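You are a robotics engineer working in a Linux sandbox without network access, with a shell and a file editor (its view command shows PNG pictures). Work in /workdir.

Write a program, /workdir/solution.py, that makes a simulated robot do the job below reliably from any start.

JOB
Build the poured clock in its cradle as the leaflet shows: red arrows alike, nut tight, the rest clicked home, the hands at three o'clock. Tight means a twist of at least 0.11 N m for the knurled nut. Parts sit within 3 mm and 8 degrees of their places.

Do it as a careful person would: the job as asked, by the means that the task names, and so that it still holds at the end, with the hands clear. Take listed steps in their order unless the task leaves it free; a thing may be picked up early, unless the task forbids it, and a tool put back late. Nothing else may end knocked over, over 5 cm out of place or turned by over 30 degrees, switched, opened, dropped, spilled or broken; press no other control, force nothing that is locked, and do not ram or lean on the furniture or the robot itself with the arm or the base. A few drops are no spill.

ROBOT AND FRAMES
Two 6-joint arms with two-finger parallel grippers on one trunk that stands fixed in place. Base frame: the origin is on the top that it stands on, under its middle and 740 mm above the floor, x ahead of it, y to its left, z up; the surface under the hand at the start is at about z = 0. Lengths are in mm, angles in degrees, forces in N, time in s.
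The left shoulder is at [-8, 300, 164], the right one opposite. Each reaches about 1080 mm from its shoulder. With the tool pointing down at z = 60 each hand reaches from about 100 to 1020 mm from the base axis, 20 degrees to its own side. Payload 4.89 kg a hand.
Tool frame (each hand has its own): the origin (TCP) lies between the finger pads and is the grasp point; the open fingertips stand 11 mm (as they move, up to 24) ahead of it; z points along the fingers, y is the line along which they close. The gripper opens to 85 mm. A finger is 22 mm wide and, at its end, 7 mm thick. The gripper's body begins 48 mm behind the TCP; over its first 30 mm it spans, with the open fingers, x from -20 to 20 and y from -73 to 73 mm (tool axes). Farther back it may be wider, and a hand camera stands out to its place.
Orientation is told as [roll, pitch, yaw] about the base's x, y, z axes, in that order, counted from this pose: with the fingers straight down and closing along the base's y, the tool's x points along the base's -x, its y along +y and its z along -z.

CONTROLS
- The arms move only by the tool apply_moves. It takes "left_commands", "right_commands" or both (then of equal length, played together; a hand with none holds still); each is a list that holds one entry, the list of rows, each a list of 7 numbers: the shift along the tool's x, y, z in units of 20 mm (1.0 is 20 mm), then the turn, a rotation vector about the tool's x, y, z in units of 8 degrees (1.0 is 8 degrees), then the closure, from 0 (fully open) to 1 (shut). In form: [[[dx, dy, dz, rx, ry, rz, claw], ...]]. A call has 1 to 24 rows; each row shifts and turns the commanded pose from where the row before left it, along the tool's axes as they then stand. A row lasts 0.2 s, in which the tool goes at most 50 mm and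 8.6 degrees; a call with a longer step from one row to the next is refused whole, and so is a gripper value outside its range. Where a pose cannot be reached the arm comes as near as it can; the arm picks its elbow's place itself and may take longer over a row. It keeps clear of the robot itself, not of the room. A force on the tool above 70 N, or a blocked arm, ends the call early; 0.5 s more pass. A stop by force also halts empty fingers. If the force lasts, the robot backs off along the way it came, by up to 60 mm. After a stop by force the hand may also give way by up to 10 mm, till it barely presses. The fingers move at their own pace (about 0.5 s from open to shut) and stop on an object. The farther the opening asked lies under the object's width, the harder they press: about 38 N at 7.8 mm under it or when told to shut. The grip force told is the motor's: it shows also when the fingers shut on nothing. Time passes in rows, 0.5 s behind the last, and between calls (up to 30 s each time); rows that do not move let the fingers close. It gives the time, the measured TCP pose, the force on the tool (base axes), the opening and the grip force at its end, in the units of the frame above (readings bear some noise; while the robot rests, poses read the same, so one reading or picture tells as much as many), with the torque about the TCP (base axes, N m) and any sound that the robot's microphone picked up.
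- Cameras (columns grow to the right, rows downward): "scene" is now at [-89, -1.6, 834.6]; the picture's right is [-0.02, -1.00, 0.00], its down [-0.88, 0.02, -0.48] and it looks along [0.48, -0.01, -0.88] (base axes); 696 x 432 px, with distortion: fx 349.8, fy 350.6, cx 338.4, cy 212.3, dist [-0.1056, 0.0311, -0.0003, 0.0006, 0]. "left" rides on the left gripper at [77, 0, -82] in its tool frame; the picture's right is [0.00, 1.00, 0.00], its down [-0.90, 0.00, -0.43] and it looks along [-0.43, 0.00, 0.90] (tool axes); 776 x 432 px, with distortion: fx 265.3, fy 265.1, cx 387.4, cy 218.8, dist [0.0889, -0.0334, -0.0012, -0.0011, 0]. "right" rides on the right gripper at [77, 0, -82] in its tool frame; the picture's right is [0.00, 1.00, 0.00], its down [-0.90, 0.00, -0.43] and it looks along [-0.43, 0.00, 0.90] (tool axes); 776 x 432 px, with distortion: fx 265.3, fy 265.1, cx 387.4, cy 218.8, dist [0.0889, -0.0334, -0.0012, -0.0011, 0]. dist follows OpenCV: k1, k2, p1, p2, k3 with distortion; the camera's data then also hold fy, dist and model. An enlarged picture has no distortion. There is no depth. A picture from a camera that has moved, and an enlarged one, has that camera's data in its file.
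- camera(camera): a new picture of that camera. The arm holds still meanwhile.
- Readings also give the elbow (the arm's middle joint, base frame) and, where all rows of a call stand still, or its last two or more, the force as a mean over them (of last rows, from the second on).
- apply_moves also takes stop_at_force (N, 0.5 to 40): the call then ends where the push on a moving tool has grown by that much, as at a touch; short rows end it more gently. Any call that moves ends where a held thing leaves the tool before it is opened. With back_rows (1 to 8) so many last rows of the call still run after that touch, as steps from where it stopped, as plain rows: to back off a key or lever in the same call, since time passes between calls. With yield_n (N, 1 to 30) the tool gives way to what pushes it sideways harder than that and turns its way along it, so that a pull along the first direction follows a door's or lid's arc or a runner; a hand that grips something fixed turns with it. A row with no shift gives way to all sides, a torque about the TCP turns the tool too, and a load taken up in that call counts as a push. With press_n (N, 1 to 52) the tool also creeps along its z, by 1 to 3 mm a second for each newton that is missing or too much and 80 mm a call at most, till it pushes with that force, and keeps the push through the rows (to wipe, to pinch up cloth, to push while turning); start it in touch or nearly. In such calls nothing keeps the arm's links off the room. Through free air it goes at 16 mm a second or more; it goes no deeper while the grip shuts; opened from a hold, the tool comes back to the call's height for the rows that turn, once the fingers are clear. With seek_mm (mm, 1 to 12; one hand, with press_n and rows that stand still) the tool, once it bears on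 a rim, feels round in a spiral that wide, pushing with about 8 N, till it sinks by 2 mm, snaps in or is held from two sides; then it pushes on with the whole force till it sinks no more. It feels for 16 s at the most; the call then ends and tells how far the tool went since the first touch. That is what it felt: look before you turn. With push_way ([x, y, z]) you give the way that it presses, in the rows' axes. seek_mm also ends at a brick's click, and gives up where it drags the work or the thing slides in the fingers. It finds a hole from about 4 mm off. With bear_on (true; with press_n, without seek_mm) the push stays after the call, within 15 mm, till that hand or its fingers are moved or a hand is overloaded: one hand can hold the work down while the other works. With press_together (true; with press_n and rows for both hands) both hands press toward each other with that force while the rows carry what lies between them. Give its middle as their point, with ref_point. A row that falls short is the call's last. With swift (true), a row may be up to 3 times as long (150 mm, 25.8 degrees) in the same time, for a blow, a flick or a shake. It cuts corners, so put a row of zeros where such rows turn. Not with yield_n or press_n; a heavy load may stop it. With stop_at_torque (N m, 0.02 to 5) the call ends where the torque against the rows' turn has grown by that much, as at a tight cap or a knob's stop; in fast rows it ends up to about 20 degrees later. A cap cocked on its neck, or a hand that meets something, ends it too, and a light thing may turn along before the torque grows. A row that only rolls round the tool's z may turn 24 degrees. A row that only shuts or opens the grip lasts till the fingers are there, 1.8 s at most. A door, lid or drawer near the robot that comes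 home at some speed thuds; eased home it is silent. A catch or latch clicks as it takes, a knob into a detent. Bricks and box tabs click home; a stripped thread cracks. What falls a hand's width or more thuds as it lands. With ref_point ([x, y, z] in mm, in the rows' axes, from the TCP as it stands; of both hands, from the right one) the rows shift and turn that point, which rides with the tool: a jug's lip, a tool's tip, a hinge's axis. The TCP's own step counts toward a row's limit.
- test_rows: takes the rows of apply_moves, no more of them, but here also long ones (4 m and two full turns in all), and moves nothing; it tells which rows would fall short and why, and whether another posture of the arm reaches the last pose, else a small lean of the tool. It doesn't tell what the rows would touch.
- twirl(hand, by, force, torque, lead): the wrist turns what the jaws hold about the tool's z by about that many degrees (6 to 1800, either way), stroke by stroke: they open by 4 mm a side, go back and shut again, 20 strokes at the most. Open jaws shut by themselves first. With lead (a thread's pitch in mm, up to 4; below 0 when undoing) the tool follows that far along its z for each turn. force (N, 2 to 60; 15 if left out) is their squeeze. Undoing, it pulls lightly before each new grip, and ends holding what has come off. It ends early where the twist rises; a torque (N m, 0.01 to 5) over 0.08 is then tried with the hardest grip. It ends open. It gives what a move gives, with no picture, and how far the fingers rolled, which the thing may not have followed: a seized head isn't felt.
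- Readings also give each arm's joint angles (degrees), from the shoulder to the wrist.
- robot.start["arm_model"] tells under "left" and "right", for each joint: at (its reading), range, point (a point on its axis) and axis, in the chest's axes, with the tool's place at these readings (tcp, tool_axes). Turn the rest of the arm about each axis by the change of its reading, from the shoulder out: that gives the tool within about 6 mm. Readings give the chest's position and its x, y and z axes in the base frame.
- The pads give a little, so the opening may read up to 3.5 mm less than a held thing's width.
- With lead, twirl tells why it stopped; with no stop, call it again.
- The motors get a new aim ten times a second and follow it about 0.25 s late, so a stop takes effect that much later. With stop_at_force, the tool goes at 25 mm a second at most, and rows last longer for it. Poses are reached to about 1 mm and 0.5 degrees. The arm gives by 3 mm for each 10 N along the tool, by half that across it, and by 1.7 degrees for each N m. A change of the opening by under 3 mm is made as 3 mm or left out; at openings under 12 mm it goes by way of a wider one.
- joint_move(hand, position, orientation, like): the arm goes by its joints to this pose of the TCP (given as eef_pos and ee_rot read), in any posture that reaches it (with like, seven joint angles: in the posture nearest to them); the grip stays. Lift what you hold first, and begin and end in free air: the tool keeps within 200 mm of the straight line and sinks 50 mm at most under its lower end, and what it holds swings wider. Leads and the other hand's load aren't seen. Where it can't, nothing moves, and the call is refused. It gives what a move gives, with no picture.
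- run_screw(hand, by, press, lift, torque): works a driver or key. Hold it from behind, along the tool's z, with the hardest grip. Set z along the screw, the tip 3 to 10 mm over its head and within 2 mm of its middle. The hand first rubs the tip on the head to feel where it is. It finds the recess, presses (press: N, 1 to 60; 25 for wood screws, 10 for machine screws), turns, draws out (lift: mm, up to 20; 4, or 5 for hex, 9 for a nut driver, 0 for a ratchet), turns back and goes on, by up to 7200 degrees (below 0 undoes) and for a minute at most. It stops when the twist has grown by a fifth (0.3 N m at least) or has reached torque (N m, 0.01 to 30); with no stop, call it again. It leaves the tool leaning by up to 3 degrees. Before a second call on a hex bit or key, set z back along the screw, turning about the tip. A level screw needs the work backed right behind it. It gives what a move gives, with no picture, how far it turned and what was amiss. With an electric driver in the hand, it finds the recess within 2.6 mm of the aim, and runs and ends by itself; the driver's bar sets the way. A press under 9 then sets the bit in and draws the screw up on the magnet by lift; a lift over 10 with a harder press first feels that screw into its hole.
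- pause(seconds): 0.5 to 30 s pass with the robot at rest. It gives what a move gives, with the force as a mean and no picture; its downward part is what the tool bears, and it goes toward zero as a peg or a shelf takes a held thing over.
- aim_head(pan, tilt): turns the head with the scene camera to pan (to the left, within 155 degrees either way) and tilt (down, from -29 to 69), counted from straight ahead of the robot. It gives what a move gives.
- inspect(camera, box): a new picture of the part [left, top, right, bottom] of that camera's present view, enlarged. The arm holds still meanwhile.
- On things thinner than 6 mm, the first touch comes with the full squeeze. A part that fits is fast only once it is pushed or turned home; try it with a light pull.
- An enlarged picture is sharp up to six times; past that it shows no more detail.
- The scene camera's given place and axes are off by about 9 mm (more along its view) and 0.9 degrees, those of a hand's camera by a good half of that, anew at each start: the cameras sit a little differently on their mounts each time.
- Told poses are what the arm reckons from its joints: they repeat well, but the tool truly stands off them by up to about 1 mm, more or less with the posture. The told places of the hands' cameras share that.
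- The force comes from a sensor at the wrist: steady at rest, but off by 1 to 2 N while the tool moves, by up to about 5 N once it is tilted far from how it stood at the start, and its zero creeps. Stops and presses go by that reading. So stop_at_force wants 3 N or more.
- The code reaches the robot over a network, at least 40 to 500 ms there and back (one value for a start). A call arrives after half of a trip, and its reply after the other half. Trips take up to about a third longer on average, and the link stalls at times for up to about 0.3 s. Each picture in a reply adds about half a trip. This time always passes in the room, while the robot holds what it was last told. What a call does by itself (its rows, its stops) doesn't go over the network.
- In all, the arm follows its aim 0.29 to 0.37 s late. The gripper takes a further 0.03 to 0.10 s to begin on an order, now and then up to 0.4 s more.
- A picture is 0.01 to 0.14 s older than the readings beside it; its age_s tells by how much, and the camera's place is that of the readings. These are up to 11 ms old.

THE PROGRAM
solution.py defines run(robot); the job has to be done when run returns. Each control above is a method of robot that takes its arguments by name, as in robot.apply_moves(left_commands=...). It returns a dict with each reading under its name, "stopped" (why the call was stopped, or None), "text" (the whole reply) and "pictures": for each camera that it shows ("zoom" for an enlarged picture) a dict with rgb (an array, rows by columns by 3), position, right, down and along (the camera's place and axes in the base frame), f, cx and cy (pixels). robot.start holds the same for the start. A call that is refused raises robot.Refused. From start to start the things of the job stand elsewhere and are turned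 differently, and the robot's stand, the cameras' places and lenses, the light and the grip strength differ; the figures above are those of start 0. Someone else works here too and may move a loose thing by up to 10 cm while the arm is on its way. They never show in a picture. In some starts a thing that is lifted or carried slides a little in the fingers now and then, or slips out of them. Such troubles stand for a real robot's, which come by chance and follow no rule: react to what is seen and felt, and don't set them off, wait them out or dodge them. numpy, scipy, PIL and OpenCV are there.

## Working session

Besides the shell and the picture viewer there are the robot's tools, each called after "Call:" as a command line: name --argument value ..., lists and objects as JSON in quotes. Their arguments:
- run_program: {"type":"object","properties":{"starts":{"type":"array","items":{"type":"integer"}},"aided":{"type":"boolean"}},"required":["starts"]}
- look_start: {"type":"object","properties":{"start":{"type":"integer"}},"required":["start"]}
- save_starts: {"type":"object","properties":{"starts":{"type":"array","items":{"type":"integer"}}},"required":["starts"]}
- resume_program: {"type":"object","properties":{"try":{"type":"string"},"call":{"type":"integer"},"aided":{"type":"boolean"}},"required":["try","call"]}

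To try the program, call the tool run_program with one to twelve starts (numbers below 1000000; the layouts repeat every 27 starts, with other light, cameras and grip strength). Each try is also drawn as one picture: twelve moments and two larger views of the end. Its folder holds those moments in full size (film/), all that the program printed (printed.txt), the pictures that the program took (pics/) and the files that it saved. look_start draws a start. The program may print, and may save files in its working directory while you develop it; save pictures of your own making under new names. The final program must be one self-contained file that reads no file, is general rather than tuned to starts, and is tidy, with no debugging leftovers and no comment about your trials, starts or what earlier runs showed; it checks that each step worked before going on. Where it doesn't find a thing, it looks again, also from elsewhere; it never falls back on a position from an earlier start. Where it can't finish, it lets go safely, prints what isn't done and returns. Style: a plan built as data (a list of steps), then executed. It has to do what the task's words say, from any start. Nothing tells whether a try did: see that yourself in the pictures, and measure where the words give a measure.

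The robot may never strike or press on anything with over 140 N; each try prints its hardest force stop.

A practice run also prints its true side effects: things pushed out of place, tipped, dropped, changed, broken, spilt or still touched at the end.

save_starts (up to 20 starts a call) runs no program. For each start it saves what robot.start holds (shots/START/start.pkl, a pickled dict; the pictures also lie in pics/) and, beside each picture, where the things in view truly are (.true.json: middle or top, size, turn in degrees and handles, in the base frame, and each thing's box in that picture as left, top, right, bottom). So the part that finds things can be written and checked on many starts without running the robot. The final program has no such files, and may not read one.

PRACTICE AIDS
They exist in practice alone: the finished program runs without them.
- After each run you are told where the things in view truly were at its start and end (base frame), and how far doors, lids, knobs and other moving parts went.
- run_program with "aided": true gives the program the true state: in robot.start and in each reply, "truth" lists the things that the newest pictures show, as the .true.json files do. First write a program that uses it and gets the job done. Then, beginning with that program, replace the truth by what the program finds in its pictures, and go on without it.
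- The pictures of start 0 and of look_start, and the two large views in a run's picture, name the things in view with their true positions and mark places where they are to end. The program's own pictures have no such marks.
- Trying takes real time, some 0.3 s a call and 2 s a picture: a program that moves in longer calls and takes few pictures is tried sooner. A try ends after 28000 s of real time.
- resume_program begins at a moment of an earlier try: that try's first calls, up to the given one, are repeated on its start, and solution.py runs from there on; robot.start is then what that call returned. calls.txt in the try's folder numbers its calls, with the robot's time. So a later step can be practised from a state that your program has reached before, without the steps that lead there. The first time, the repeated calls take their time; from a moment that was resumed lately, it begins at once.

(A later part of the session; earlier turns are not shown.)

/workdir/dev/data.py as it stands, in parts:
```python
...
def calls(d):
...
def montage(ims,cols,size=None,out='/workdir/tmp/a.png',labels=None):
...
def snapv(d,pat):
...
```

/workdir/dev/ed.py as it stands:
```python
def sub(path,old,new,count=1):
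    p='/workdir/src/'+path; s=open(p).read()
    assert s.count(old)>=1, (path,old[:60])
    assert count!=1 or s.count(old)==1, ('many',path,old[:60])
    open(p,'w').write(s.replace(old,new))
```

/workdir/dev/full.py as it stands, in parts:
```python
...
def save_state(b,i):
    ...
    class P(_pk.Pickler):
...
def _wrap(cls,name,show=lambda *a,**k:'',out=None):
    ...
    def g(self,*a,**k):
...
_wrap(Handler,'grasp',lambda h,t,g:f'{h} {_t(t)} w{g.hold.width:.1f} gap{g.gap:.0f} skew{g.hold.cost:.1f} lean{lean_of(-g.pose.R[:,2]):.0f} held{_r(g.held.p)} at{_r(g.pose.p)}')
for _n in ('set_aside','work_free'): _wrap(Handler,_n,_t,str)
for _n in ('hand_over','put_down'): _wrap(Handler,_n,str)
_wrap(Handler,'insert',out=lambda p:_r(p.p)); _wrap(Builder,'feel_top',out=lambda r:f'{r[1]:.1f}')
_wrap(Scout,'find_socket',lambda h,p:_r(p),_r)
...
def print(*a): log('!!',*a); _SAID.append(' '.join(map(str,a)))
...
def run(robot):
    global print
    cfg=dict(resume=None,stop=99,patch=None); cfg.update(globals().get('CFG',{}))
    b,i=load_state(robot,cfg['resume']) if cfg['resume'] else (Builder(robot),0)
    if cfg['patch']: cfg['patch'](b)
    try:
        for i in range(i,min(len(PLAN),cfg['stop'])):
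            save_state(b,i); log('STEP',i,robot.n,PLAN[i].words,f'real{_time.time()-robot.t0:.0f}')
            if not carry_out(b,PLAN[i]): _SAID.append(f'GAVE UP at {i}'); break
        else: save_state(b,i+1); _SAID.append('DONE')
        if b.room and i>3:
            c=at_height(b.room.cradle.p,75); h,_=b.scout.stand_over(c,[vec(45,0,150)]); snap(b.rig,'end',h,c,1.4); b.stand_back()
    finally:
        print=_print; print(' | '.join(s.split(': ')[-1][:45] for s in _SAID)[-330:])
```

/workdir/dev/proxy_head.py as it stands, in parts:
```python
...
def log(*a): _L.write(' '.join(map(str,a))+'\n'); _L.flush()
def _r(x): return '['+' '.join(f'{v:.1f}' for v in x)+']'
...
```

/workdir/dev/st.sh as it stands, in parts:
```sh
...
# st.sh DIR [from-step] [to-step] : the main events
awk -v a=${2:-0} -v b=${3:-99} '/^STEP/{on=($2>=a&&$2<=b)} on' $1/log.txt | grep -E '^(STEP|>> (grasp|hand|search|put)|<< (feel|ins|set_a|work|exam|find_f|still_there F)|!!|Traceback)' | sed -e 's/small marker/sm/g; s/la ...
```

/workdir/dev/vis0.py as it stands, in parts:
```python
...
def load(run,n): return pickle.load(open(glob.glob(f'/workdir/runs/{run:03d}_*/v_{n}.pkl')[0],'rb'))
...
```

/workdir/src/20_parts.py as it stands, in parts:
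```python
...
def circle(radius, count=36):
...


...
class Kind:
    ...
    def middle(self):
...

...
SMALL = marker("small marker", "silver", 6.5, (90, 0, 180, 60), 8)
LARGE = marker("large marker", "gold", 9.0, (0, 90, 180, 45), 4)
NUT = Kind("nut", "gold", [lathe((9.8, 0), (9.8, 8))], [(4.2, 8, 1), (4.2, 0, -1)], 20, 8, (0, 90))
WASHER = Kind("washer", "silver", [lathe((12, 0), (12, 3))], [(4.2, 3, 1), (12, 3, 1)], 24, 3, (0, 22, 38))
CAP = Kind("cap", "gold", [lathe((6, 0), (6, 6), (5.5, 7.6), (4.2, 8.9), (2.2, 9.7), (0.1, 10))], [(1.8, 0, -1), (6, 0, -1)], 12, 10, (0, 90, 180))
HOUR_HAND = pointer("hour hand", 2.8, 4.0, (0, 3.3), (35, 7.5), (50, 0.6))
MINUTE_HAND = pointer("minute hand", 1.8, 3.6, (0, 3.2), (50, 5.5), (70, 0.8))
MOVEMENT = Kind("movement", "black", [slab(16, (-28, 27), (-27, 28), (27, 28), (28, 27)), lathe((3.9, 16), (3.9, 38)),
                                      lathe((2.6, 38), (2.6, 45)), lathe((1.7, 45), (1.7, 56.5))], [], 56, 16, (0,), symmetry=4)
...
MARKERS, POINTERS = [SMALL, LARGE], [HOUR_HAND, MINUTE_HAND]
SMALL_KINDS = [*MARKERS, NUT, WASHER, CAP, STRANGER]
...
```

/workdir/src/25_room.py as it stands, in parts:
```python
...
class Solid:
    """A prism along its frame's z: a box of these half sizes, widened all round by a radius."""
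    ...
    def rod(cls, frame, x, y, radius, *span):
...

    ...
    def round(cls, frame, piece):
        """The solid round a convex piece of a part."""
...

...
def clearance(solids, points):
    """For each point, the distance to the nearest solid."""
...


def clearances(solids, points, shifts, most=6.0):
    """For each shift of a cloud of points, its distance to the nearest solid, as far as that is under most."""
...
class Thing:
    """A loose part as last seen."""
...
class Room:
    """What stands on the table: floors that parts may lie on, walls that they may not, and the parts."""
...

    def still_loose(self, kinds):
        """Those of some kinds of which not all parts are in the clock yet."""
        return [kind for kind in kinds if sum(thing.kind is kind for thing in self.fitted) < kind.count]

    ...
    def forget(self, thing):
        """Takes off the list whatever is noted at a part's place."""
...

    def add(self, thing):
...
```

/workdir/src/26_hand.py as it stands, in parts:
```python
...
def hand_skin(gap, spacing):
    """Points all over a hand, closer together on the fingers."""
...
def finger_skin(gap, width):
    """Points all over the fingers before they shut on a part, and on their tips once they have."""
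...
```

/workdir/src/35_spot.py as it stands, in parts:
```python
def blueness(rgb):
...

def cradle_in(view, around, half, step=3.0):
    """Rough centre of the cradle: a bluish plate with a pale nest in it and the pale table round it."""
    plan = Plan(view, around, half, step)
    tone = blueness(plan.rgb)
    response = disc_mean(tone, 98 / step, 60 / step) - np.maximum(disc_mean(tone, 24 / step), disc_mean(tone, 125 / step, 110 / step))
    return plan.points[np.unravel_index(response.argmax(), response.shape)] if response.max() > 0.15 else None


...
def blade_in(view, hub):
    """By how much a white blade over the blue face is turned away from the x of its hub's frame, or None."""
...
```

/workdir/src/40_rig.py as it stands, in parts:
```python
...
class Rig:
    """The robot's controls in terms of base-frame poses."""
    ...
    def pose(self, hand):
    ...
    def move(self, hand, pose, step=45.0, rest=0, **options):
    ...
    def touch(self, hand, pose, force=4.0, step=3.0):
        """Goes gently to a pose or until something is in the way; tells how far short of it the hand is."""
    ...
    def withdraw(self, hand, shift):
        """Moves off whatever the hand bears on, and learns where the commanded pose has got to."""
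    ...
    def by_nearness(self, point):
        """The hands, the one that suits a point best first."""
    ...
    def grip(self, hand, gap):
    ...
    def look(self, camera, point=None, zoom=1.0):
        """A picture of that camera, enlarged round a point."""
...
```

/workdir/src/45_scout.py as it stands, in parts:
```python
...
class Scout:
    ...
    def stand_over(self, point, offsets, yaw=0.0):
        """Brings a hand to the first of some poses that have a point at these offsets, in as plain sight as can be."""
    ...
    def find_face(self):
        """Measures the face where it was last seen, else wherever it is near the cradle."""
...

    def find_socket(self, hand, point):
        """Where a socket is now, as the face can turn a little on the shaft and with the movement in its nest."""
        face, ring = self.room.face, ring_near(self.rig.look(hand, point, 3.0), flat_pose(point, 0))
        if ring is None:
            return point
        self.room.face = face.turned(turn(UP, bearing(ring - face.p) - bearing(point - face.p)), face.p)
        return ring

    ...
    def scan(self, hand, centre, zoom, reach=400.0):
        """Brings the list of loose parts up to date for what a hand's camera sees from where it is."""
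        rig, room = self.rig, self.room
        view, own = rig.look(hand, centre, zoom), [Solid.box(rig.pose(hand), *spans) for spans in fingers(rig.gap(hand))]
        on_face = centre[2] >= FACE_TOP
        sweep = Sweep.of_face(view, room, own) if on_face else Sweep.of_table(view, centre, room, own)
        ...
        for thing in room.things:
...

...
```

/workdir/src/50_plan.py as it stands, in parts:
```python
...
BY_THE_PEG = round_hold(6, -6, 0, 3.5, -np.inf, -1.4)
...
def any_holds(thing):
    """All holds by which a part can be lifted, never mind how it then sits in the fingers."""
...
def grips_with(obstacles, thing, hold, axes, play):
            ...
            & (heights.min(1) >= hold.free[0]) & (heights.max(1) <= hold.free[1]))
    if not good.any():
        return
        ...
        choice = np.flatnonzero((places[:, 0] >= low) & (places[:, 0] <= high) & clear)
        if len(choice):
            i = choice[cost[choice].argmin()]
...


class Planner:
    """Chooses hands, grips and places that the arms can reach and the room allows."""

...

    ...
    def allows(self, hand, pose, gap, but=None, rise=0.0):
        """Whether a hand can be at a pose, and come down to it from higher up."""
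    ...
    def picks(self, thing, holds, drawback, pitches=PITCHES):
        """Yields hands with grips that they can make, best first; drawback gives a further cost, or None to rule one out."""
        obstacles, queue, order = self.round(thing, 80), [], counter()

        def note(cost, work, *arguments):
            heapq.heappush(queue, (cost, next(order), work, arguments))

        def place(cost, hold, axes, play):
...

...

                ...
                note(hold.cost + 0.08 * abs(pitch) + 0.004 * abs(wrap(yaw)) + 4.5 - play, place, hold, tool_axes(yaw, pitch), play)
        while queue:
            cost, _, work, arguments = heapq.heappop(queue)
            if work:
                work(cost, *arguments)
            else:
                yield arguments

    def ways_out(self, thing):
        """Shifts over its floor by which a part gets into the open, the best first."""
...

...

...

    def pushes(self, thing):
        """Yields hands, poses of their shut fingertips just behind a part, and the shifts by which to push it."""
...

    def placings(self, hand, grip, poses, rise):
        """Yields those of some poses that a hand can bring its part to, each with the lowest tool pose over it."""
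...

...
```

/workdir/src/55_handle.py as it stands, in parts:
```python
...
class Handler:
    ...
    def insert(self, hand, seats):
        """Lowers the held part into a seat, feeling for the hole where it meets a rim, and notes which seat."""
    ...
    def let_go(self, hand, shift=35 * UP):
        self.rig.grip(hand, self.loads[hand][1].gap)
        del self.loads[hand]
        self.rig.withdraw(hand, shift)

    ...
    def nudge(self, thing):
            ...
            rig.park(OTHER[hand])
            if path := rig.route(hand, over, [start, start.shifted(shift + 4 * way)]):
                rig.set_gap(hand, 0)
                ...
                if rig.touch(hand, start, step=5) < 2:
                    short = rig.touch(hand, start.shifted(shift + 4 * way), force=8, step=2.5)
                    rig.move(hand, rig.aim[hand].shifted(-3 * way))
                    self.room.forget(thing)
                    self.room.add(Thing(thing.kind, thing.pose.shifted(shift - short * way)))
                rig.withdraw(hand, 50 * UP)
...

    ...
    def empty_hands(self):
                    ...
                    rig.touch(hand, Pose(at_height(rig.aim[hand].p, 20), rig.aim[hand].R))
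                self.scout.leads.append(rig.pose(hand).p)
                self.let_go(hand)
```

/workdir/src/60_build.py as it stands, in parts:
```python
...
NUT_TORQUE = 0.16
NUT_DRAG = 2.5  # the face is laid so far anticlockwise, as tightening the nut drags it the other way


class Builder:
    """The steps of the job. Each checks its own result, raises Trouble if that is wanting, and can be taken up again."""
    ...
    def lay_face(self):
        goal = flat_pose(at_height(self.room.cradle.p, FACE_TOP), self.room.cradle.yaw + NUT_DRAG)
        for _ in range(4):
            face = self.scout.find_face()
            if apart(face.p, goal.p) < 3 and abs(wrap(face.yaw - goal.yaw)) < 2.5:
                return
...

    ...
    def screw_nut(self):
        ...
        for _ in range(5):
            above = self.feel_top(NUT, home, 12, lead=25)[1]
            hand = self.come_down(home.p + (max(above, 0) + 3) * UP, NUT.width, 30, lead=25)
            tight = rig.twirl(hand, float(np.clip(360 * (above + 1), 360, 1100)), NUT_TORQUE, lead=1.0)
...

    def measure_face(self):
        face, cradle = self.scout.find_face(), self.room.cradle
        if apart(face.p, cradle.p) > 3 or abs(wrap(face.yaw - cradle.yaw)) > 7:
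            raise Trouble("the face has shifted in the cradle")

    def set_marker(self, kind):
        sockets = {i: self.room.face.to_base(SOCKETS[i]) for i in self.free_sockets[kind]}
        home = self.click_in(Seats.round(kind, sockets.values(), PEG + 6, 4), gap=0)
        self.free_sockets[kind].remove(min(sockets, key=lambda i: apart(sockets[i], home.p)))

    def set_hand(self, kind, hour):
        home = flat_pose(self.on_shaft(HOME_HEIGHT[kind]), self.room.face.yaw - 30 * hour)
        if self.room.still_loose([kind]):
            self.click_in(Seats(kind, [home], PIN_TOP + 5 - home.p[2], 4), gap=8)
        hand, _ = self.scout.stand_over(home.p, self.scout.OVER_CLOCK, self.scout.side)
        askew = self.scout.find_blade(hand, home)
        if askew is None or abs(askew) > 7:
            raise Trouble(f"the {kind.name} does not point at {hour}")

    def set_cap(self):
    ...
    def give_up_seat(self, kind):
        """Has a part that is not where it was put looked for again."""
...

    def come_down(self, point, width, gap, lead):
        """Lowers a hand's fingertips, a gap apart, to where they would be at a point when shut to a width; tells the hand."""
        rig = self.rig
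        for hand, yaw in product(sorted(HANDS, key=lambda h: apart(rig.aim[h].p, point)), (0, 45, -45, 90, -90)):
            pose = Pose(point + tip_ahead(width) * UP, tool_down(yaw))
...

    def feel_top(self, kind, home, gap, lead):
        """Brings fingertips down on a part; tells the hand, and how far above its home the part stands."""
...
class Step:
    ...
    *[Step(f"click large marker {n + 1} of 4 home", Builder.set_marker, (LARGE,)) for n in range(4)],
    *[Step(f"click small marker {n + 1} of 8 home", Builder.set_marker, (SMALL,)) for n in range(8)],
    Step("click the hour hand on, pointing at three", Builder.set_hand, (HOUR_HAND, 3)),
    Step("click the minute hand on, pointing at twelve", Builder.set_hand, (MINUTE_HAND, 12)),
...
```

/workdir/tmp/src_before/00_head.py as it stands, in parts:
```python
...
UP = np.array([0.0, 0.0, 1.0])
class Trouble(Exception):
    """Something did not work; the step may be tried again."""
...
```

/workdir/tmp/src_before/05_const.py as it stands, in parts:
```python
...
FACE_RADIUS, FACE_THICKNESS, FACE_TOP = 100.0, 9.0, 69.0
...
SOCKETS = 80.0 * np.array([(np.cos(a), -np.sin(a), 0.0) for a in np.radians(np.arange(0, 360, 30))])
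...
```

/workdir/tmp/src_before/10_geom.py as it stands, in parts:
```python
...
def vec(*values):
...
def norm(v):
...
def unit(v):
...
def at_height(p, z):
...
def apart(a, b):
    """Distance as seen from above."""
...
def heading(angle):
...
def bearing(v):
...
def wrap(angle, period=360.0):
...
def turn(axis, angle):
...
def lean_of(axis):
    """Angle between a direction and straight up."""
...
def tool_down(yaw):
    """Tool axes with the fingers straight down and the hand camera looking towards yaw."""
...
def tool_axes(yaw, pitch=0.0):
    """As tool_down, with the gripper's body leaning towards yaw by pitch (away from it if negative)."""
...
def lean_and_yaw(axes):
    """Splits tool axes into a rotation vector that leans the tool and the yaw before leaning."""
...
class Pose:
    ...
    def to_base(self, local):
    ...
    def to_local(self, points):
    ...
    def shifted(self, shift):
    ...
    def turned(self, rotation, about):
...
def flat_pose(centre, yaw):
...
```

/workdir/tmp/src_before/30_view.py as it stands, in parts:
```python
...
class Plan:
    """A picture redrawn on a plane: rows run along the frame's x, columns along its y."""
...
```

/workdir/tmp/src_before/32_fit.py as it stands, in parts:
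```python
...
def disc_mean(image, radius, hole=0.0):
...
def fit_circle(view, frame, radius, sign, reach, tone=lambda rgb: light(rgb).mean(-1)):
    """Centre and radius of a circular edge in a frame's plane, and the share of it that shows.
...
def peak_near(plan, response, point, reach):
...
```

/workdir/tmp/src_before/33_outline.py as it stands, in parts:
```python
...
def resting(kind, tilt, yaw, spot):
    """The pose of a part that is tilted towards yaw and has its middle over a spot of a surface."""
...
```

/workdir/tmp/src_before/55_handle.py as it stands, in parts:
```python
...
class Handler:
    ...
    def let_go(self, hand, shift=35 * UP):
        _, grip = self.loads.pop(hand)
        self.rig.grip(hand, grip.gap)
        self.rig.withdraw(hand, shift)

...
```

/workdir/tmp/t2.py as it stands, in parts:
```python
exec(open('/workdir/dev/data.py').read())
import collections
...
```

```bash
cd /workdir && cat >> dev/ed.py <<'EOF'
def cut(path,start,end,new):
    p='/workdir/src/'+path; s=open(p).read(); i=s.index(start); j=s.index(end,i) if end else len(s)
    open(p,'w').write(s[:i]+new+s[j:])
EOF
cat > tmp/e.py <<'EOF'
import sys,re; sys.path.insert(0,'/workdir/dev')
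from ed import *
sub('60_build.py','NUT_DRAG = 2.5  # the face is laid so far anticlockwise, as tightening the nut drags it the other way\n','')
sub('60_build.py',' + NUT_DRAG)',')')
sub('60_build.py','abs(wrap(face.yaw - goal.yaw)) < 2.5','abs(wrap(face.yaw - goal.yaw)) < 3.5')
cut('60_build.py','    def measure_face','    def set_marker','''    def measure_face(self):
        if apart(self.scout.find_face().p, self.room.cradle.p) > 3:
            raise Trouble("the face has shifted in the cradle")

    def square_face(self):
        """Turns the face back by its six o'clock marker if it has crept round on the shaft."""
        rig, cradle = self.rig, self.room.cradle
        for limit in (2.5, 2.5, 4, 6):
            face = self.scout.find_face_by_markers()
            if abs(wrap(face.yaw - cradle.yaw)) < limit:
                return
            marker, goal = (flat_pose(face.p, yaw).to_base(SOCKETS[6]) for yaw in (face.yaw, cradle.yaw))
            hand = self.come_down(marker + 2.5 * UP, 24, 24, lead=15, yaws=[cradle.yaw])
            rig.touch(hand, rig.aim[hand].shifted(goal - marker + 3 * unit(goal - marker)), force=10, step=1.5)
            rig.move(hand, rig.aim[hand].shifted(-2 * unit(goal - marker)))
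            rig.withdraw(hand, 30 * UP)
        raise Trouble("the face does not turn back to where the arrows are alike")

''')
sub('60_build.py','def come_down(self, point, width, gap, lead):','def come_down(self, point, width, gap, lead, yaws=(0, 45, -45, 90, -90)):')
sub('60_build.py','point)), (0, 45, -45, 90, -90)):','point)), yaws):')
sub('60_build.py','''    *[Step(f"click small marker {n + 1} of 8 home", Builder.set_marker, (SMALL,)) for n in range(8)],
''','''    Step("check that the red arrows are still alike", Builder.square_face),
    *[Step(f"click small marker {n + 1} of 8 home", Builder.set_marker, (SMALL,)) for n in range(8)],
    Step("check the red arrows once more", Builder.square_face),
''')
sub('25_room.py','''    def still_loose''','''    def shift_face(self, face):
        """Notes that the face has moved a little with the markers in it."""
        for marker in (thing for thing in self.fitted if thing.kind in MARKERS):
            marker.pose = Pose(face.to_base(self.face.to_local(marker.pose.p)), marker.pose.R)
        self.face = face

    def still_loose''')
sub('45_scout.py','self.room.face = face.turned(turn(UP, bearing(ring - face.p) - bearing(point - face.p)), face.p)','self.room.shift_face(face.turned(turn(UP, bearing(ring - face.p) - bearing(point - face.p)), face.p))')
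sub('45_scout.py','''    def find_socket''','''    def find_face_by_markers(self):
        """Measures the face in the cradle by its four large markers."""
        hand, _ = self.stand_over(self.room.face.p, self.OVER_CLOCK, self.side)
        face = face_from_markers(self.rig.look(hand, self.room.face.p, 1.3), self.room.face)
        if face is None:
            raise Trouble("the large markers do not all show in their places")
        self.room.shift_face(face)
        return face

    def find_socket''')
sub('35_spot.py','''def cradle_in''','''def face_from_markers(view, face):
    """Refines the face's pose on the large markers, which are the least blue places near their sockets; or None."""
    heads = []
    for socket in SOCKETS[::3]:
        plan = Plan(view, Pose(face.to_base(socket + 5 * UP), face.R), 24, 0.4)
        heads.append(peak_near(plan, disc_mean(np.minimum(-blueness(plan.rgb), -0.3), 9.5 / plan.step), plan.frame.p, 12))
    twelve, three, six, nine = heads
    found = flat_pose(at_height(np.mean(heads, 0), face.p[2]), bearing(twelve - six + np.cross(UP, three - nine)))
    return found if max(map(apart, heads, found.to_base(SOCKETS[::3]))) < 2.5 else None


def cradle_in''')
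EOF
python3 tmp/e.py
python3 - <<'EOF'
import re
s=open('/workdir/dev/full.py').read()
s=s.replace("for _n in ('set_aside','work_free')","for _n in ('set_aside','work_free','nudge')")
s=s.replace("_wrap(Handler,'insert',out=lambda p:_r(p.p))","_wrap(Handler,'bring_over',out=lambda p:_r(p[0].p)); _wrap(Scout,'find_blade',out=str); _wrap(Scout,'find_face_by_markers',out=lambda f:f'{_r(f.p)} {f.yaw:.1f}'); _wrap(Scout,'find_leaflet',out=str)")
s=s.replace("save_state(b,i); log('STEP'","robot.cap=_time.time()+cfg.get('cap',900); save_state(b,i); log('STEP'")
s=s.replace("        if b.room and i>3:","        robot.cap=1e18\n        if b.room and i>3:")
s=s.replace("f'real{_time.time()-robot.t0:.0f}')","f'real{_time.time()-robot.t0:.0f} cpu{_time.process_time():.0f}')")
open('/workdir/dev/full.py','w').write(s)
s=open('/workdir/dev/proxy_head.py').read()
s=s.replace("            s.n+=1\n","            if _time.time()>s.cap: raise TimeoutError('step cap')\n            s.n+=1\n").replace("s.n=0;","s.n=0; s.cap=1e18;")
open('/workdir/dev/proxy_head.py','w').write(s)
s=open('/workdir/dev/st.sh').read()
s=s.replace("<< (feel|ins|set_a|work|exam|find_f|still_there F)","<< (feel|bring|set_a|nudge|exam|find_f|find_b|still_there F)")
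open('/workdir/dev/st.sh','w').write(s)
EOF
cat > dev/off.py <<'EOF'
# offline planner harness
from data import *
import time
KN={k.name:k for k in SMALL_KINDS+POINTERS+[MOVEMENT]}
class _O:
    def __setstate__(s,d): s.__dict__.update(d)
def load_cp(path):
    G=globals()
    class U(pickle.Unpickler):
        def persistent_load(s,k): return None if k=='robot' else KN[k]
        def find_class(s,m,n): return G.get(n,_O) if m=='sol' else super().find_class(m,n)
    return U(open(path,'rb')).load()
def last_cp(d): return max(glob.glob(d+'/cp_*.pkl'),key=lambda f:int(f.split('_')[-1][:-4]))
def rebuilt(d,path=None):
    b=load_cp(path or last_cp(d))[0]
    class R: start=calls(d)[0]
    rig=Rig(R); room=Room(b.room.rack,b.room.cradle,rig.arms.values()); room.face=b.room.face; room.things=b.room.things
    rig.aim=dict(rig.parked)
    return rig,room,Planner(rig,room),b
EOF
cat > tmp/t.py <<'EOF'
import sys; sys.path.insert(0,'/workdir/dev')
from off import *
def show(pl,t,holds,n=2):
    t0=time.time(); P=list(islice(pl.picks(t,holds,lambda h,g:0),n))
    print('  picks',[(h,round(lean_of(-g.pose.R[:,2])),round(g.hold.width)) for h,g in P],f'{time.time()-t0:.1f}s')
def lying(kind,p,b,z): return Thing(kind,resting(kind,90,b,vec(p[0],p[1],z)))
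for s,t in ((28,lying(SMALL,(409.2,127),-87,9)),(40,lying(SMALL,(333.4,159.5),47,9)),(30,lying(SMALL,(93.1,-270.4),83,0)),(34,Thing(NUT,flat_pose(vec(84.8,-189.8,0),0))),(45,Thing(MOVEMENT,flat_pose(vec(224.4,411.1,0),38))),(31,Thing(WASHER,resting(WASHER,35,-91,vec(408.4,-221.3,4.3))))):
    rig,room,pl,b=rebuilt(f'/workdir/runs/027_start{s}')
    if s in(28,40,45): room.drying_block=[Solid.rod(room.face,0,0,52,-69,-9)]
    room.add(t); print(s,t.kind.name,room.cradle.to_local(t.middle))
    if s not in (28,40): show(pl,t,any_holds(t))
    if t.kind is SMALL: show(pl,t,[BY_THE_PEG])
    t0=time.time(); P=list(islice(pl.pushes(t),3))
    print('  push',[(h,round(lean_of(-p.R[:,2])),round(lean_and_yaw(p.R)[1]),(p.p-t.middle).round(),sh.round()) for h,p,sh in P],f'{time.time()-t0:.1f}s')
v,_=snapv('/workdir/runs/027_start52','end'); rig,room,pl,b=rebuilt('/workdir/runs/027_start52')
f=face_from_markers(v,room.face); print(room.face.p,room.face.yaw,f.p,f.yaw)
for k,h,z in((HOUR_HAND,3,82),(MINUTE_HAND,12,89)):
    print([blade_in(v,flat_pose(at_height(f.p,z),f.yaw-30*h+e)) for e in (0,10,-25,180)])
EOF
python3 tmp/t.py
```

```text
28 small marker [48.5  17.51 15.5 ]
  picks [] 0.2s
  push [('left', 0, 180, array([  7., -25.,  19.]), array([ 0., 14.,  0.])), ('right', 0, 180, array([  7., -25.,  19.]), array([ 0., 14.,  0.])), ('left', 0, 0, array([  7., -25.,  19.]), array([ 0., 14.,  0.]))] 36.2s
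40 small marker [22.55 49.93 15.5 ]
  picks [] 0.2s
  push [('left', 0, 90, array([-24.,   7.,  19.]), array([14.,  0.,  0.])), ('right', 0, 90, array([-24.,   7.,  19.]), array([14.,  0.,  0.])), ('left', 0, -90, array([-24.,   7.,  19.]), array([14.,  0.,  0.]))] 27.6s
30 small marker [-213.58 -333.28    6.5 ]
  picks [('right', 24, 13), ('right', 24, 13)] 6.5s
  picks [] 0.1s
  push [('right', 30, -135, array([-9., -9., 21.]), array([10., 10.,  0.])), ('right', 30, -120, array([ -7., -12.,  21.]), array([ 7., 12.,  0.])), ('right', 30, -105, array([ -3., -13.,  21.]), array([ 4., 14.,  0.]))] 1.1s
34 nut [-273.75 -200.55    4.  ]
  picks [('right', 12, 20), ('right', 12, 20)] 14.5s
  push [('right', 15, 120, array([-24., -10.,  23.]), array([12.,  7.,  0.])), ('right', 15, 30, array([-17., -10.,  23.]), array([12.,  7.,  0.])), ('right', 15, -60, array([-24., -10.,  23.]), array([12.,  7.,  0.]))] 0.3s
45 movement [-134.43  302.31   28.25]
  picks [('left', 36, 56), ('left', 36, 56)] 3.0s
  push [('left', 30, 15, array([-8., 53., -1.]), array([  4., -14.,   0.])), ('left', 30, -165, array([-8., 53., -1.]), array([  4., -14.,   0.])), ('left', 30, -150, array([-19.,  45.,  -1.]), array([  7., -12.,   0.]))] 0.9s
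31 washer [  47.97 -281.14   12.41]
  picks [('right', 36, 24), ('right', 36, 24)] 4.7s
  push [('right', 0, 15, array([-7., 26., 25.]), array([ 11., -41.,   0.])), ('left', 0, 15, array([-7., 26., 25.]), array([ 11., -41.,   0.])), ('left', 0, -165, array([-7., 26., 25.]), array([ 11., -41.,   0.]))] 0.4s
[309.81  60.38  69.01] -2.4764032597817245 [311.15  61.22  69.01] -4.036051776388324
[0.5, -9.5, 25.75, None]
[1.0, -9.0, 26.0, None]
```

```bash
cd /workdir && cat > tmp/e.py <<'EOF'
import sys,re; sys.path.insert(0,'/workdir/dev')
from ed import *
cut('50_plan.py','    def ways_out','    def placings','''    def gains(self, thing, shifts):
        """For shifts of a part along a line over its floor, how much better it would lie there; 0 past an obstacle."""
        higher = [solid for solid in self.round(thing, 150) if solid.top > thing.foot + 3]
        gaps = clearances(higher, thing.pose.to_base(thing.kind.points), shifts)
        space = np.minimum(clearance(higher, thing.middle + shifts) - thing.kind.reach, 30)
        remote = np.linalg.norm(thing.middle + shifts - self.room.cradle.p * (1, 0, 0), axis=1)
        gain = space - 0.1 * remote - 0.05 * np.linalg.norm(shifts, axis=1)
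        return (gain - gain[0]) * (np.minimum.accumulate(gaps) > min(gaps[0] - 0.3, 1.0))

    def behind(self, thing, way):
        """Yields poses, each with a cost, in which shut fingertips stand ready to push a part along a way."""
        points = thing.pose.to_base(thing.kind.points)
        heights = {floor.top + 1 for floor in self.room.floors if thing.foot - 3 < floor.top < points[:, 2].max() - 3}
        rear, across = thing.middle + (((points - thing.middle) @ way).min() - 4) * way, np.cross(UP, way)
        for pitch, swing in product((0, 15, -15, 30, -30), (90, -90, 0, 180)):
            axes = tool_axes(bearing(way) + swing, pitch)
            tips = finger_skin(0, 0) @ axes.T
            tips = tips[tips[:, 2] < tips[:, 2].min() + 9]
            front = (tips @ way).max() * way + (tips @ across).mean() * across + tips[:, 2].min() * UP
            for height, aside in product(heights, (0, 4, -4, 7, -7) if swing % 180 else (0, 3, -3)):
                yield 0.1 * abs(pitch) + 0.4 * abs(aside) + 0.3 * height, Pose(at_height(rear + aside * across, height) - front, axes)

    def pushes(self, thing):
        """Yields hands, poses of their shut fingertips, and shifts from there that push a part into the open; best first."""
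        obstacles, options = self.round(thing, 150), []
        for way in circle(1, 24):
            shifts = np.outer(np.arange(0, 80, 4), way)
            gains = self.gains(thing, shifts)
            for cost, start in self.behind(thing, way) if gains.max() > 1 else ():
                points = start.to_base(hand_skin(0, 4)) + UP
                if clearance(obstacles, points[points[:, 2] < 80]).min() > 1.8:
                    gain = gains[:-1] * (np.minimum.accumulate(clearances(obstacles, points, shifts, 2.0))[1:] > 1.8)
                    options += [(cost - gain.max(), start, shifts[gain.argmax() + 1])] * bool(gain.max() > 1)
        for _, start, shift in sorted(options, key=lambda option: option[0]):
            for hand in self.rig.by_nearness(start.p):
                if self.allows(hand, start, 0, rise=70) and self.allows(hand, start.shifted(shift), 0, thing, rise=70):
                    yield hand, start, shift

''')
sub('55_handle.py','start.shifted(shift + 4 * way)]','start.shifted(shift)]')
sub('55_handle.py','start.shifted(shift + 4 * way), force','start.shifted(shift), force')
sub('55_handle.py','thing.pose.shifted(shift - short * way)','thing.pose.shifted(shift - min(short + 4, norm(shift)) * way)')
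EOF
python3 tmp/e.py; cat > tmp/t.py <<'EOF'
import sys; sys.path.insert(0,'/workdir/dev')
from off import *
def show(pl,t,holds,n=1):
    t0=time.time(); P=list(islice(pl.picks(t,holds,lambda h,g:0),n))
    print('  picks',[(h,round(lean_of(-g.pose.R[:,2])),round(g.hold.width)) for h,g in P],f'{time.time()-t0:.1f}s')
def lying(kind,p,b,z): return Thing(kind,resting(kind,90,b,vec(p[0],p[1],z)))
for s,t in ((28,lying(SMALL,(409.2,127),-87,9)),(40,lying(SMALL,(333.4,159.5),47,9)),(40,lying(SMALL,(351.5,110),90,9)),(40,lying(SMALL,(310,152.5),90,9)),(31,Thing(WASHER,resting(WASHER,35,-91,vec(408.4,-221.3,4.3))))):
    rig,room,pl,b=rebuilt(f'/workdir/runs/027_start{s}')
    room.things=[]
    room.add(t); print(s,t.kind.name,room.cradle.to_local(t.middle))
    t0=time.time(); P=list(islice(pl.pushes(t),2))
    print('  push',[(h,round(lean_of(-p.R[:,2])),round(lean_and_yaw(p.R)[1]),(p.p-t.middle).round(),sh.round()) for h,p,sh in P],f'{time.time()-t0:.1f}s')
    if P:
        sh=P[0][2]; room.forget(t); t=room.add(Thing(t.kind,t.pose.shifted(sh-4*unit(sh)))); show(pl,t,any_holds(t))
v,_=snapv('/workdir/runs/027_start52','end'); rig,room,pl,b=rebuilt('/workdir/runs/027_start52')
ims=[]
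for s in SOCKETS[::3]:
    pl=Plan(v,Pose(room.face.to_base(s+8*UP),np.eye(3)),20,0.2); ims+=[pl.rgb]
pl=Plan(v,flat_pose(at_height(room.face.p,100),0),20,0.2); ims.append(pl.rgb)
print(fit_circle(v,pl.frame,6,1,2,blueness))
for z,r in((5,9.5),(7,9.2),(8.5,9)):
    H=[]
    for s in SOCKETS[::3]:
        plan=Plan(v,Pose(room.face.to_base(s+z*UP),room.face.R),24,0.4); H.append(peak_near(plan,disc_mean(np.minimum(-blueness(plan.rgb),-0.3),r/plan.step),plan.frame.p,12))
    print(z,np.mean(H,0),[apart(h,np.mean(H,0)) for h in H])
montage(ims,5)
EOF
python3 tmp/t.py
```

```text
28 small marker [48.5  17.51 15.5 ]
  push [] 4.7s
40 small marker [22.55 49.93 15.5 ]
  push [] 3.7s
40 small marker [40.86  0.51 15.5 ]
  push [] 4.1s
40 small marker [-0.82 42.83 15.5 ]
  push [('left', 15, 90, array([23., 10., 24.]), array([-64.,   0.,   0.])), ('left', 15, -90, array([23., 10., 24.]), array([-64.,   0.,   0.]))] 3.8s
  picks [('left', 0, 16)] 1.3s
31 washer [  47.97 -281.14   12.41]
  push [('right', 0, 90, array([-29.,   0.,  27.]), array([64.,  0.,  0.])), ('left', 0, 90, array([-29.,   0.,  27.]), array([64.,  0.,  0.]))] 13.2s
  picks [('right', 0, 24)] 0.5s
(array([311.69,  60.64, 100.  ]), np.float64(5.746699278852965), np.float64(0.8125))
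5 [311.15  61.22  74.01] [81.12718400349206, 80.53880887846798, 80.92230832548508, 80.7327674117146]
7 [310.85  61.14  76.01] [80.22493368525785, 80.03024264886807, 80.22493368525791, 80.03024264886807]
8.5 [310.55  61.25  77.51] [79.72766135297826, 79.33334572019801, 79.5227010682961, 79.52772938777589]
```

```bash
cd /workdir && cat > tmp/e.py <<'EOF'
import sys,re; sys.path.insert(0,'/workdir/dev')
from ed import *
sub('35_spot.py','socket + 5 * UP','socket + 7 * UP'); sub('35_spot.py','9.5 / plan.step','9.2 / plan.step')
cut('50_plan.py','    def behind','    def pushes','''    def behind(self, thing, way):
        """Yields poses, each with a cost, in which shut fingertips stand ready to push a part along a way."""
        points, across = thing.pose.to_base(thing.kind.points), np.cross(UP, way)
        heights = {floor.top + 1 for floor in self.room.floors if thing.foot - 3 < floor.top < points[:, 2].max() - 3}
        rear = thing.middle + (((points - thing.middle) @ way).min() - 4) * way
        leans = [(0, 0), *product((15, 30), range(0, 360, 45))]
        for (lean, towards), swing in product(leans, (90, -90, 0, 180)):
            axes = turn(heading(bearing(way) + towards + 90), lean) @ tool_down(bearing(way) + swing)
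            tips = finger_skin(0, 0) @ axes.T
            tips = tips[tips[:, 2] < tips[:, 2].min() + 9]
            front = (tips @ way).max() * way + (tips @ across).mean() * across + tips[:, 2].min() * UP
            for height, aside in product({*heights, thing.middle[2] - 2}, (0, 5, -5) if swing % 180 else (0, 3, -3)):
                cost = 0.1 * lean + 0.4 * abs(aside) + 0.3 * height
                yield cost, Pose(at_height(rear + aside * across, height) - front, axes)

''')
cut('50_plan.py','    def pushes','    def placings','''    def pushes(self, thing):
        """Yields hands, poses of their shut fingertips, and shifts from there that push a part into the open; best first."""
        obstacles, lengths, agenda = self.round(thing, 150), np.arange(0, 80, 4), Agenda()

        def stroke(cost, start, way, gains):
            points = start.to_base(hand_skin(0, 4)) + UP
            points = points[points[:, 2] < 90]
            if clearance(self.round(thing, 50), points).min() > 1.8:
                free = np.minimum.accumulate(clearances(obstacles, points, np.outer(lengths + 4, way), 2.0)) > 1.8
                if (gains * free).max() > 1:
                    agenda.note(cost + gains.max() - (gains * free).max(), check, start, way * (lengths[(gains * free).argmax()] + 4))

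        def check(cost, start, shift):
            for hand in self.rig.by_nearness(start.p):
                if self.allows(hand, start, 0, rise=70) and self.allows(hand, start.shifted(shift), 0, thing, rise=70):
                    agenda.note(cost, None, hand, start, shift)

        for way in circle(1, 24):
            gains = self.gains(thing, np.outer(lengths, way))
            for cost, start in self.behind(thing, way) if gains.max() > 1 else ():
                agenda.note(cost - gains.max(), stroke, start, way, gains)
        return agenda.results()

''')
sub('50_plan.py','''class Planner:''','''class Agenda:
    """A search that does the cheapest piece of work first; a piece may note further work, or a result."""

    def __init__(self):
        self.queue, self.order = [], counter()

    def note(self, cost, work, *arguments):
        heapq.heappush(self.queue, (cost, next(self.order), work, arguments))

    def results(self):
        while self.queue:
            cost, _, work, arguments = heapq.heappop(self.queue)
            if work:
                work(cost, *arguments)
            else:
                yield arguments


class Planner:''')
sub('50_plan.py','''        obstacles, queue, order = self.round(thing, 80), [], counter()

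        def note(cost, work, *arguments):
            heapq.heappush(queue, (cost, next(order), work, arguments))
''','''        obstacles, agenda = self.round(thing, 80), Agenda()
''')
s=open('/workdir/src/50_plan.py').read()
s=re.sub(r'(?<![.\w])(?<!def )note\(','agenda.note(',s)
s=s.replace('''        while queue:
            cost, _, work, arguments = heapq.heappop(queue)
            if work:
                work(cost, *arguments)
            else:
                yield arguments
''','''        return agenda.results()
''')
s=s.replace("clearance(self.round(thing, 50), points)","clearance(nearest, points)").replace("""        obstacles, lengths, agenda = self.round(thing, 150), np.arange(0, 80, 4), Agenda()
""","""        nearest, obstacles = self.round(thing, 50), self.round(thing, 150)
        lengths, agenda = np.arange(0, 80, 4), Agenda()
""")
open('/workdir/src/50_plan.py','w').write(s)
EOF
python3 tmp/e.py; sed -i '/^v,_=snapv/,$d' tmp/t.py; python3 tmp/t.py
```

```text
28 small marker [48.5  17.51 15.5 ]
  push [('left', 30, -90, array([ 6., 17., 25.]), array([ -0., -28.,   0.])), ('right', 30, -90, array([ 6., 17., 25.]), array([ -0., -28.,   0.]))] 8.5s
  picks [('left', 0, 16)] 4.9s
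40 small marker [22.55 49.93 15.5 ]
  push [] 7.4s
40 small marker [40.86  0.51 15.5 ]
  push [] 5.9s
40 small marker [-0.82 42.83 15.5 ]
  push [] 6.6s
31 washer [  47.97 -281.14   12.41]
  push [('right', 0, 90, array([-29.,   0.,  27.]), array([64.,  0.,  0.])), ('left', 0, 90, array([-29.,   0.,  27.]), array([64.,  0.,  0.]))] 0.7s
  picks [('right', 0, 24)] 0.4s
```

```bash
cd /workdir && cat > tmp/e.py <<'EOF'
import sys,re; sys.path.insert(0,'/workdir/dev')
from ed import *
sub('50_plan.py','(0, 5, -5) if swing % 180 else (0, 3, -3)','(0, 5, -5, 8.5, -8.5) if swing % 180 else (0, 4, -4)')
sub('50_plan.py','> 1.8','> 1.45',2)
EOF
python3 tmp/e.py; cat > tmp/t.py <<'EOF'
import sys; sys.path.insert(0,'/workdir/dev')
from off import *
rig,room,pl,b=rebuilt(f'/workdir/runs/027_start40')
def lying(kind,p,b,z): return Thing(kind,resting(kind,90,b,room.cradle.to_base(vec(p[0],p[1],z))))
for t in (lying(SMALL,(22.5,50),47,9),lying(SMALL,(41,0),90,9),lying(SMALL,(0,43),90,9),lying(SMALL,(48,48),20,9),lying(SMALL,(-50,-50),120,9),Thing(LARGE,resting(LARGE,0,0,room.cradle.to_base(vec(25,-45,9)))),Thing(CAP,resting(CAP,0,0,room.cradle.to_base(vec(-42,20,9))))):
    room.things=[]
    for k in range(3):
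        room.add(t); t0=time.time(); G=list(islice(pl.picks(t,any_holds(t),lambda h,g:0),1)); t1=time.time()
        if G: print(t.kind.name,room.cradle.to_local(t.middle).round(),'grip',[(round(lean_of(-g.pose.R[:,2])),round(g.hold.width)) for h,g in G],f'{t1-t0:.0f}s'); break
        P=list(islice(pl.pushes(t),1))
        print(t.kind.name,room.cradle.to_local(t.middle).round(),'push',[(round(lean_of(-p.R[:,2])),(p.p-t.middle).round(),sh.round()) for h,p,sh in P],f'{t1-t0:.0f}s {time.time()-t1:.0f}s')
        if not P: break
        sh=P[0][2]; room.forget(t); t=Thing(t.kind,t.pose.shifted(sh-4*unit(sh)))
EOF
python3 tmp/t.py
```

```text
small marker [22. 50. 15.] push [(15, array([-23.,   5.,  21.]), array([19.,  5.,  0.]))] 27s 10s
small marker [38. 54. 15.] grip [(0, 15)] 24s
small marker [41.  0. 15.] grip [(0, 16)] 36s
small marker [-0. 43. 15.] grip [(0, 13)] 15s
small marker [48. 48. 15.] grip [(0, 15)] 5s
small marker [-50. -50.  15.] grip [(12, 16)] 7s
large marker [ 25. -45.  17.] grip [(0, 18)] 11s
cap [-42.  20.  14.] push [(0, array([ -8., -22.,  23.]), array([ 0., 44.,  0.]))] 64s 8s
cap [-42.  60.  14.] grip [(0, 12)] 39s
```

```bash
cd /workdir && cat > tmp/e.py <<'EOF'
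import sys,re; sys.path.insert(0,'/workdir/dev')
from ed import *
cut('50_plan.py','    if not good.any():','        if len(choice)','''    places, cover, gap = places[good], on_pad[good].mean((1, 2)), hold.width + 2 * play
    origins = thing.pose.to_base(centre) - places @ axes.T
    points = finger_skin(round(gap), round(hold.width)) @ axes.T
    for sample in (points[::47], points[::7], points):
        clear = clearances(obstacles, sample + UP, origins, 1.5) > 1.45 if len(places) else []
        places, cover, origins = places[clear], cover[clear], origins[clear]
    if not len(places):
        return
    cost = 10 * (1 - cover) + 0.05 * np.abs(places[:, 0]) + 1.2 * (3.4 - clearances(obstacles, points[::2], origins + 3 * UP, 3.4))
    for low, high in ((-14, -5), (-4, 4), (5, 14)):
        choice = np.flatnonzero((places[:, 0] >= low) & (places[:, 0] <= high))
''')
EOF
python3 tmp/e.py; python3 tmp/t.py; cat dev/layouts.py; python3 dev/layouts.py | cut -c1-200 | head -40
```

```text
small marker [22. 50. 15.] push [(15, array([-23.,   5.,  21.]), array([19.,  5.,  0.]))] 2s 10s
small marker [38. 54. 15.] grip [(12, 15)] 2s
small marker [41.  0. 15.] grip [(0, 16)] 2s
small marker [-0. 43. 15.] grip [(0, 13)] 1s
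small marker [48. 48. 15.] grip [(0, 15)] 1s
small marker [-50. -50.  15.] grip [(12, 16)] 1s
large marker [ 25. -45.  17.] grip [(0, 18)] 1s
cap [-42.  20.  14.] push [(0, array([ -8., -22.,  23.]), array([ 0., 44.,  0.]))] 3s 8s
cap [-42.  60.  14.] grip [(0, 12)] 3s
# approximate rooms of all layouts from the saved truth
import json
TK={'small hour marker':SMALL,'large hour marker':LARGE,'knurled nut':NUT,'dial washer':WASHER,'centre cap':CAP,'clock movement':MOVEMENT}
def layout(s):
    T={}
    for f in glob.glob(f'/workdir/shots/{s}/pics/*.true.json'):
        j=json.load(open(f)); j=j if isinstance(j,list) else j.get('things',j)
        for t in j: T[(t['name'],tuple(t['centre']))]=t
    return list(T.values())Traceback (most recent call last):
  File "/workdir/dev/layouts.py", line 3, in <module>
    TK={'small hour marker':SMALL,'large hour marker':LARGE,'knurled nut':NUT,'dial washer':WASHER,'centre cap':CAP,'clock movement':MOVEMENT}
                            ^^^^^
NameError: name 'SMALL' is not defined
```

```bash
cd /workdir && cat > tmp/e.py <<'EOF'
import sys,re; sys.path.insert(0,'/workdir/dev')
from ed import *
sub('45_scout.py','centre[2] >= FACE_TOP','centre[2] > FACE_TOP - 3')
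sub('55_handle.py','''        self.rig.grip(hand, self.loads[hand][1].gap)
        del self.loads[hand]
''','''        _, grip = self.loads.pop(hand)
        self.rig.grip(hand, grip.gap)
''')
sub('55_handle.py','''                self.scout.leads.append(rig.pose(hand).p)
                self.let_go(hand)
''','''                self.scout.leads.append(rig.pose(hand).p)
                self.loads.pop(hand, None)
                rig.grip(hand, grip.gap)
                rig.withdraw(hand, 35 * UP)
''')
sub('60_build.py','''            above = self.feel_top(NUT, home, 12, lead=25)[1]
''','''            hand, above = self.feel_top(NUT, home, 12, lead=25)
            if not -2.3 < above < 10:
                rig.withdraw(hand, 30 * UP)
                self.give_up_seat(NUT)
''')
EOF
python3 tmp/e.py; dev/mk.sh ""
```

```text
(no output)
```

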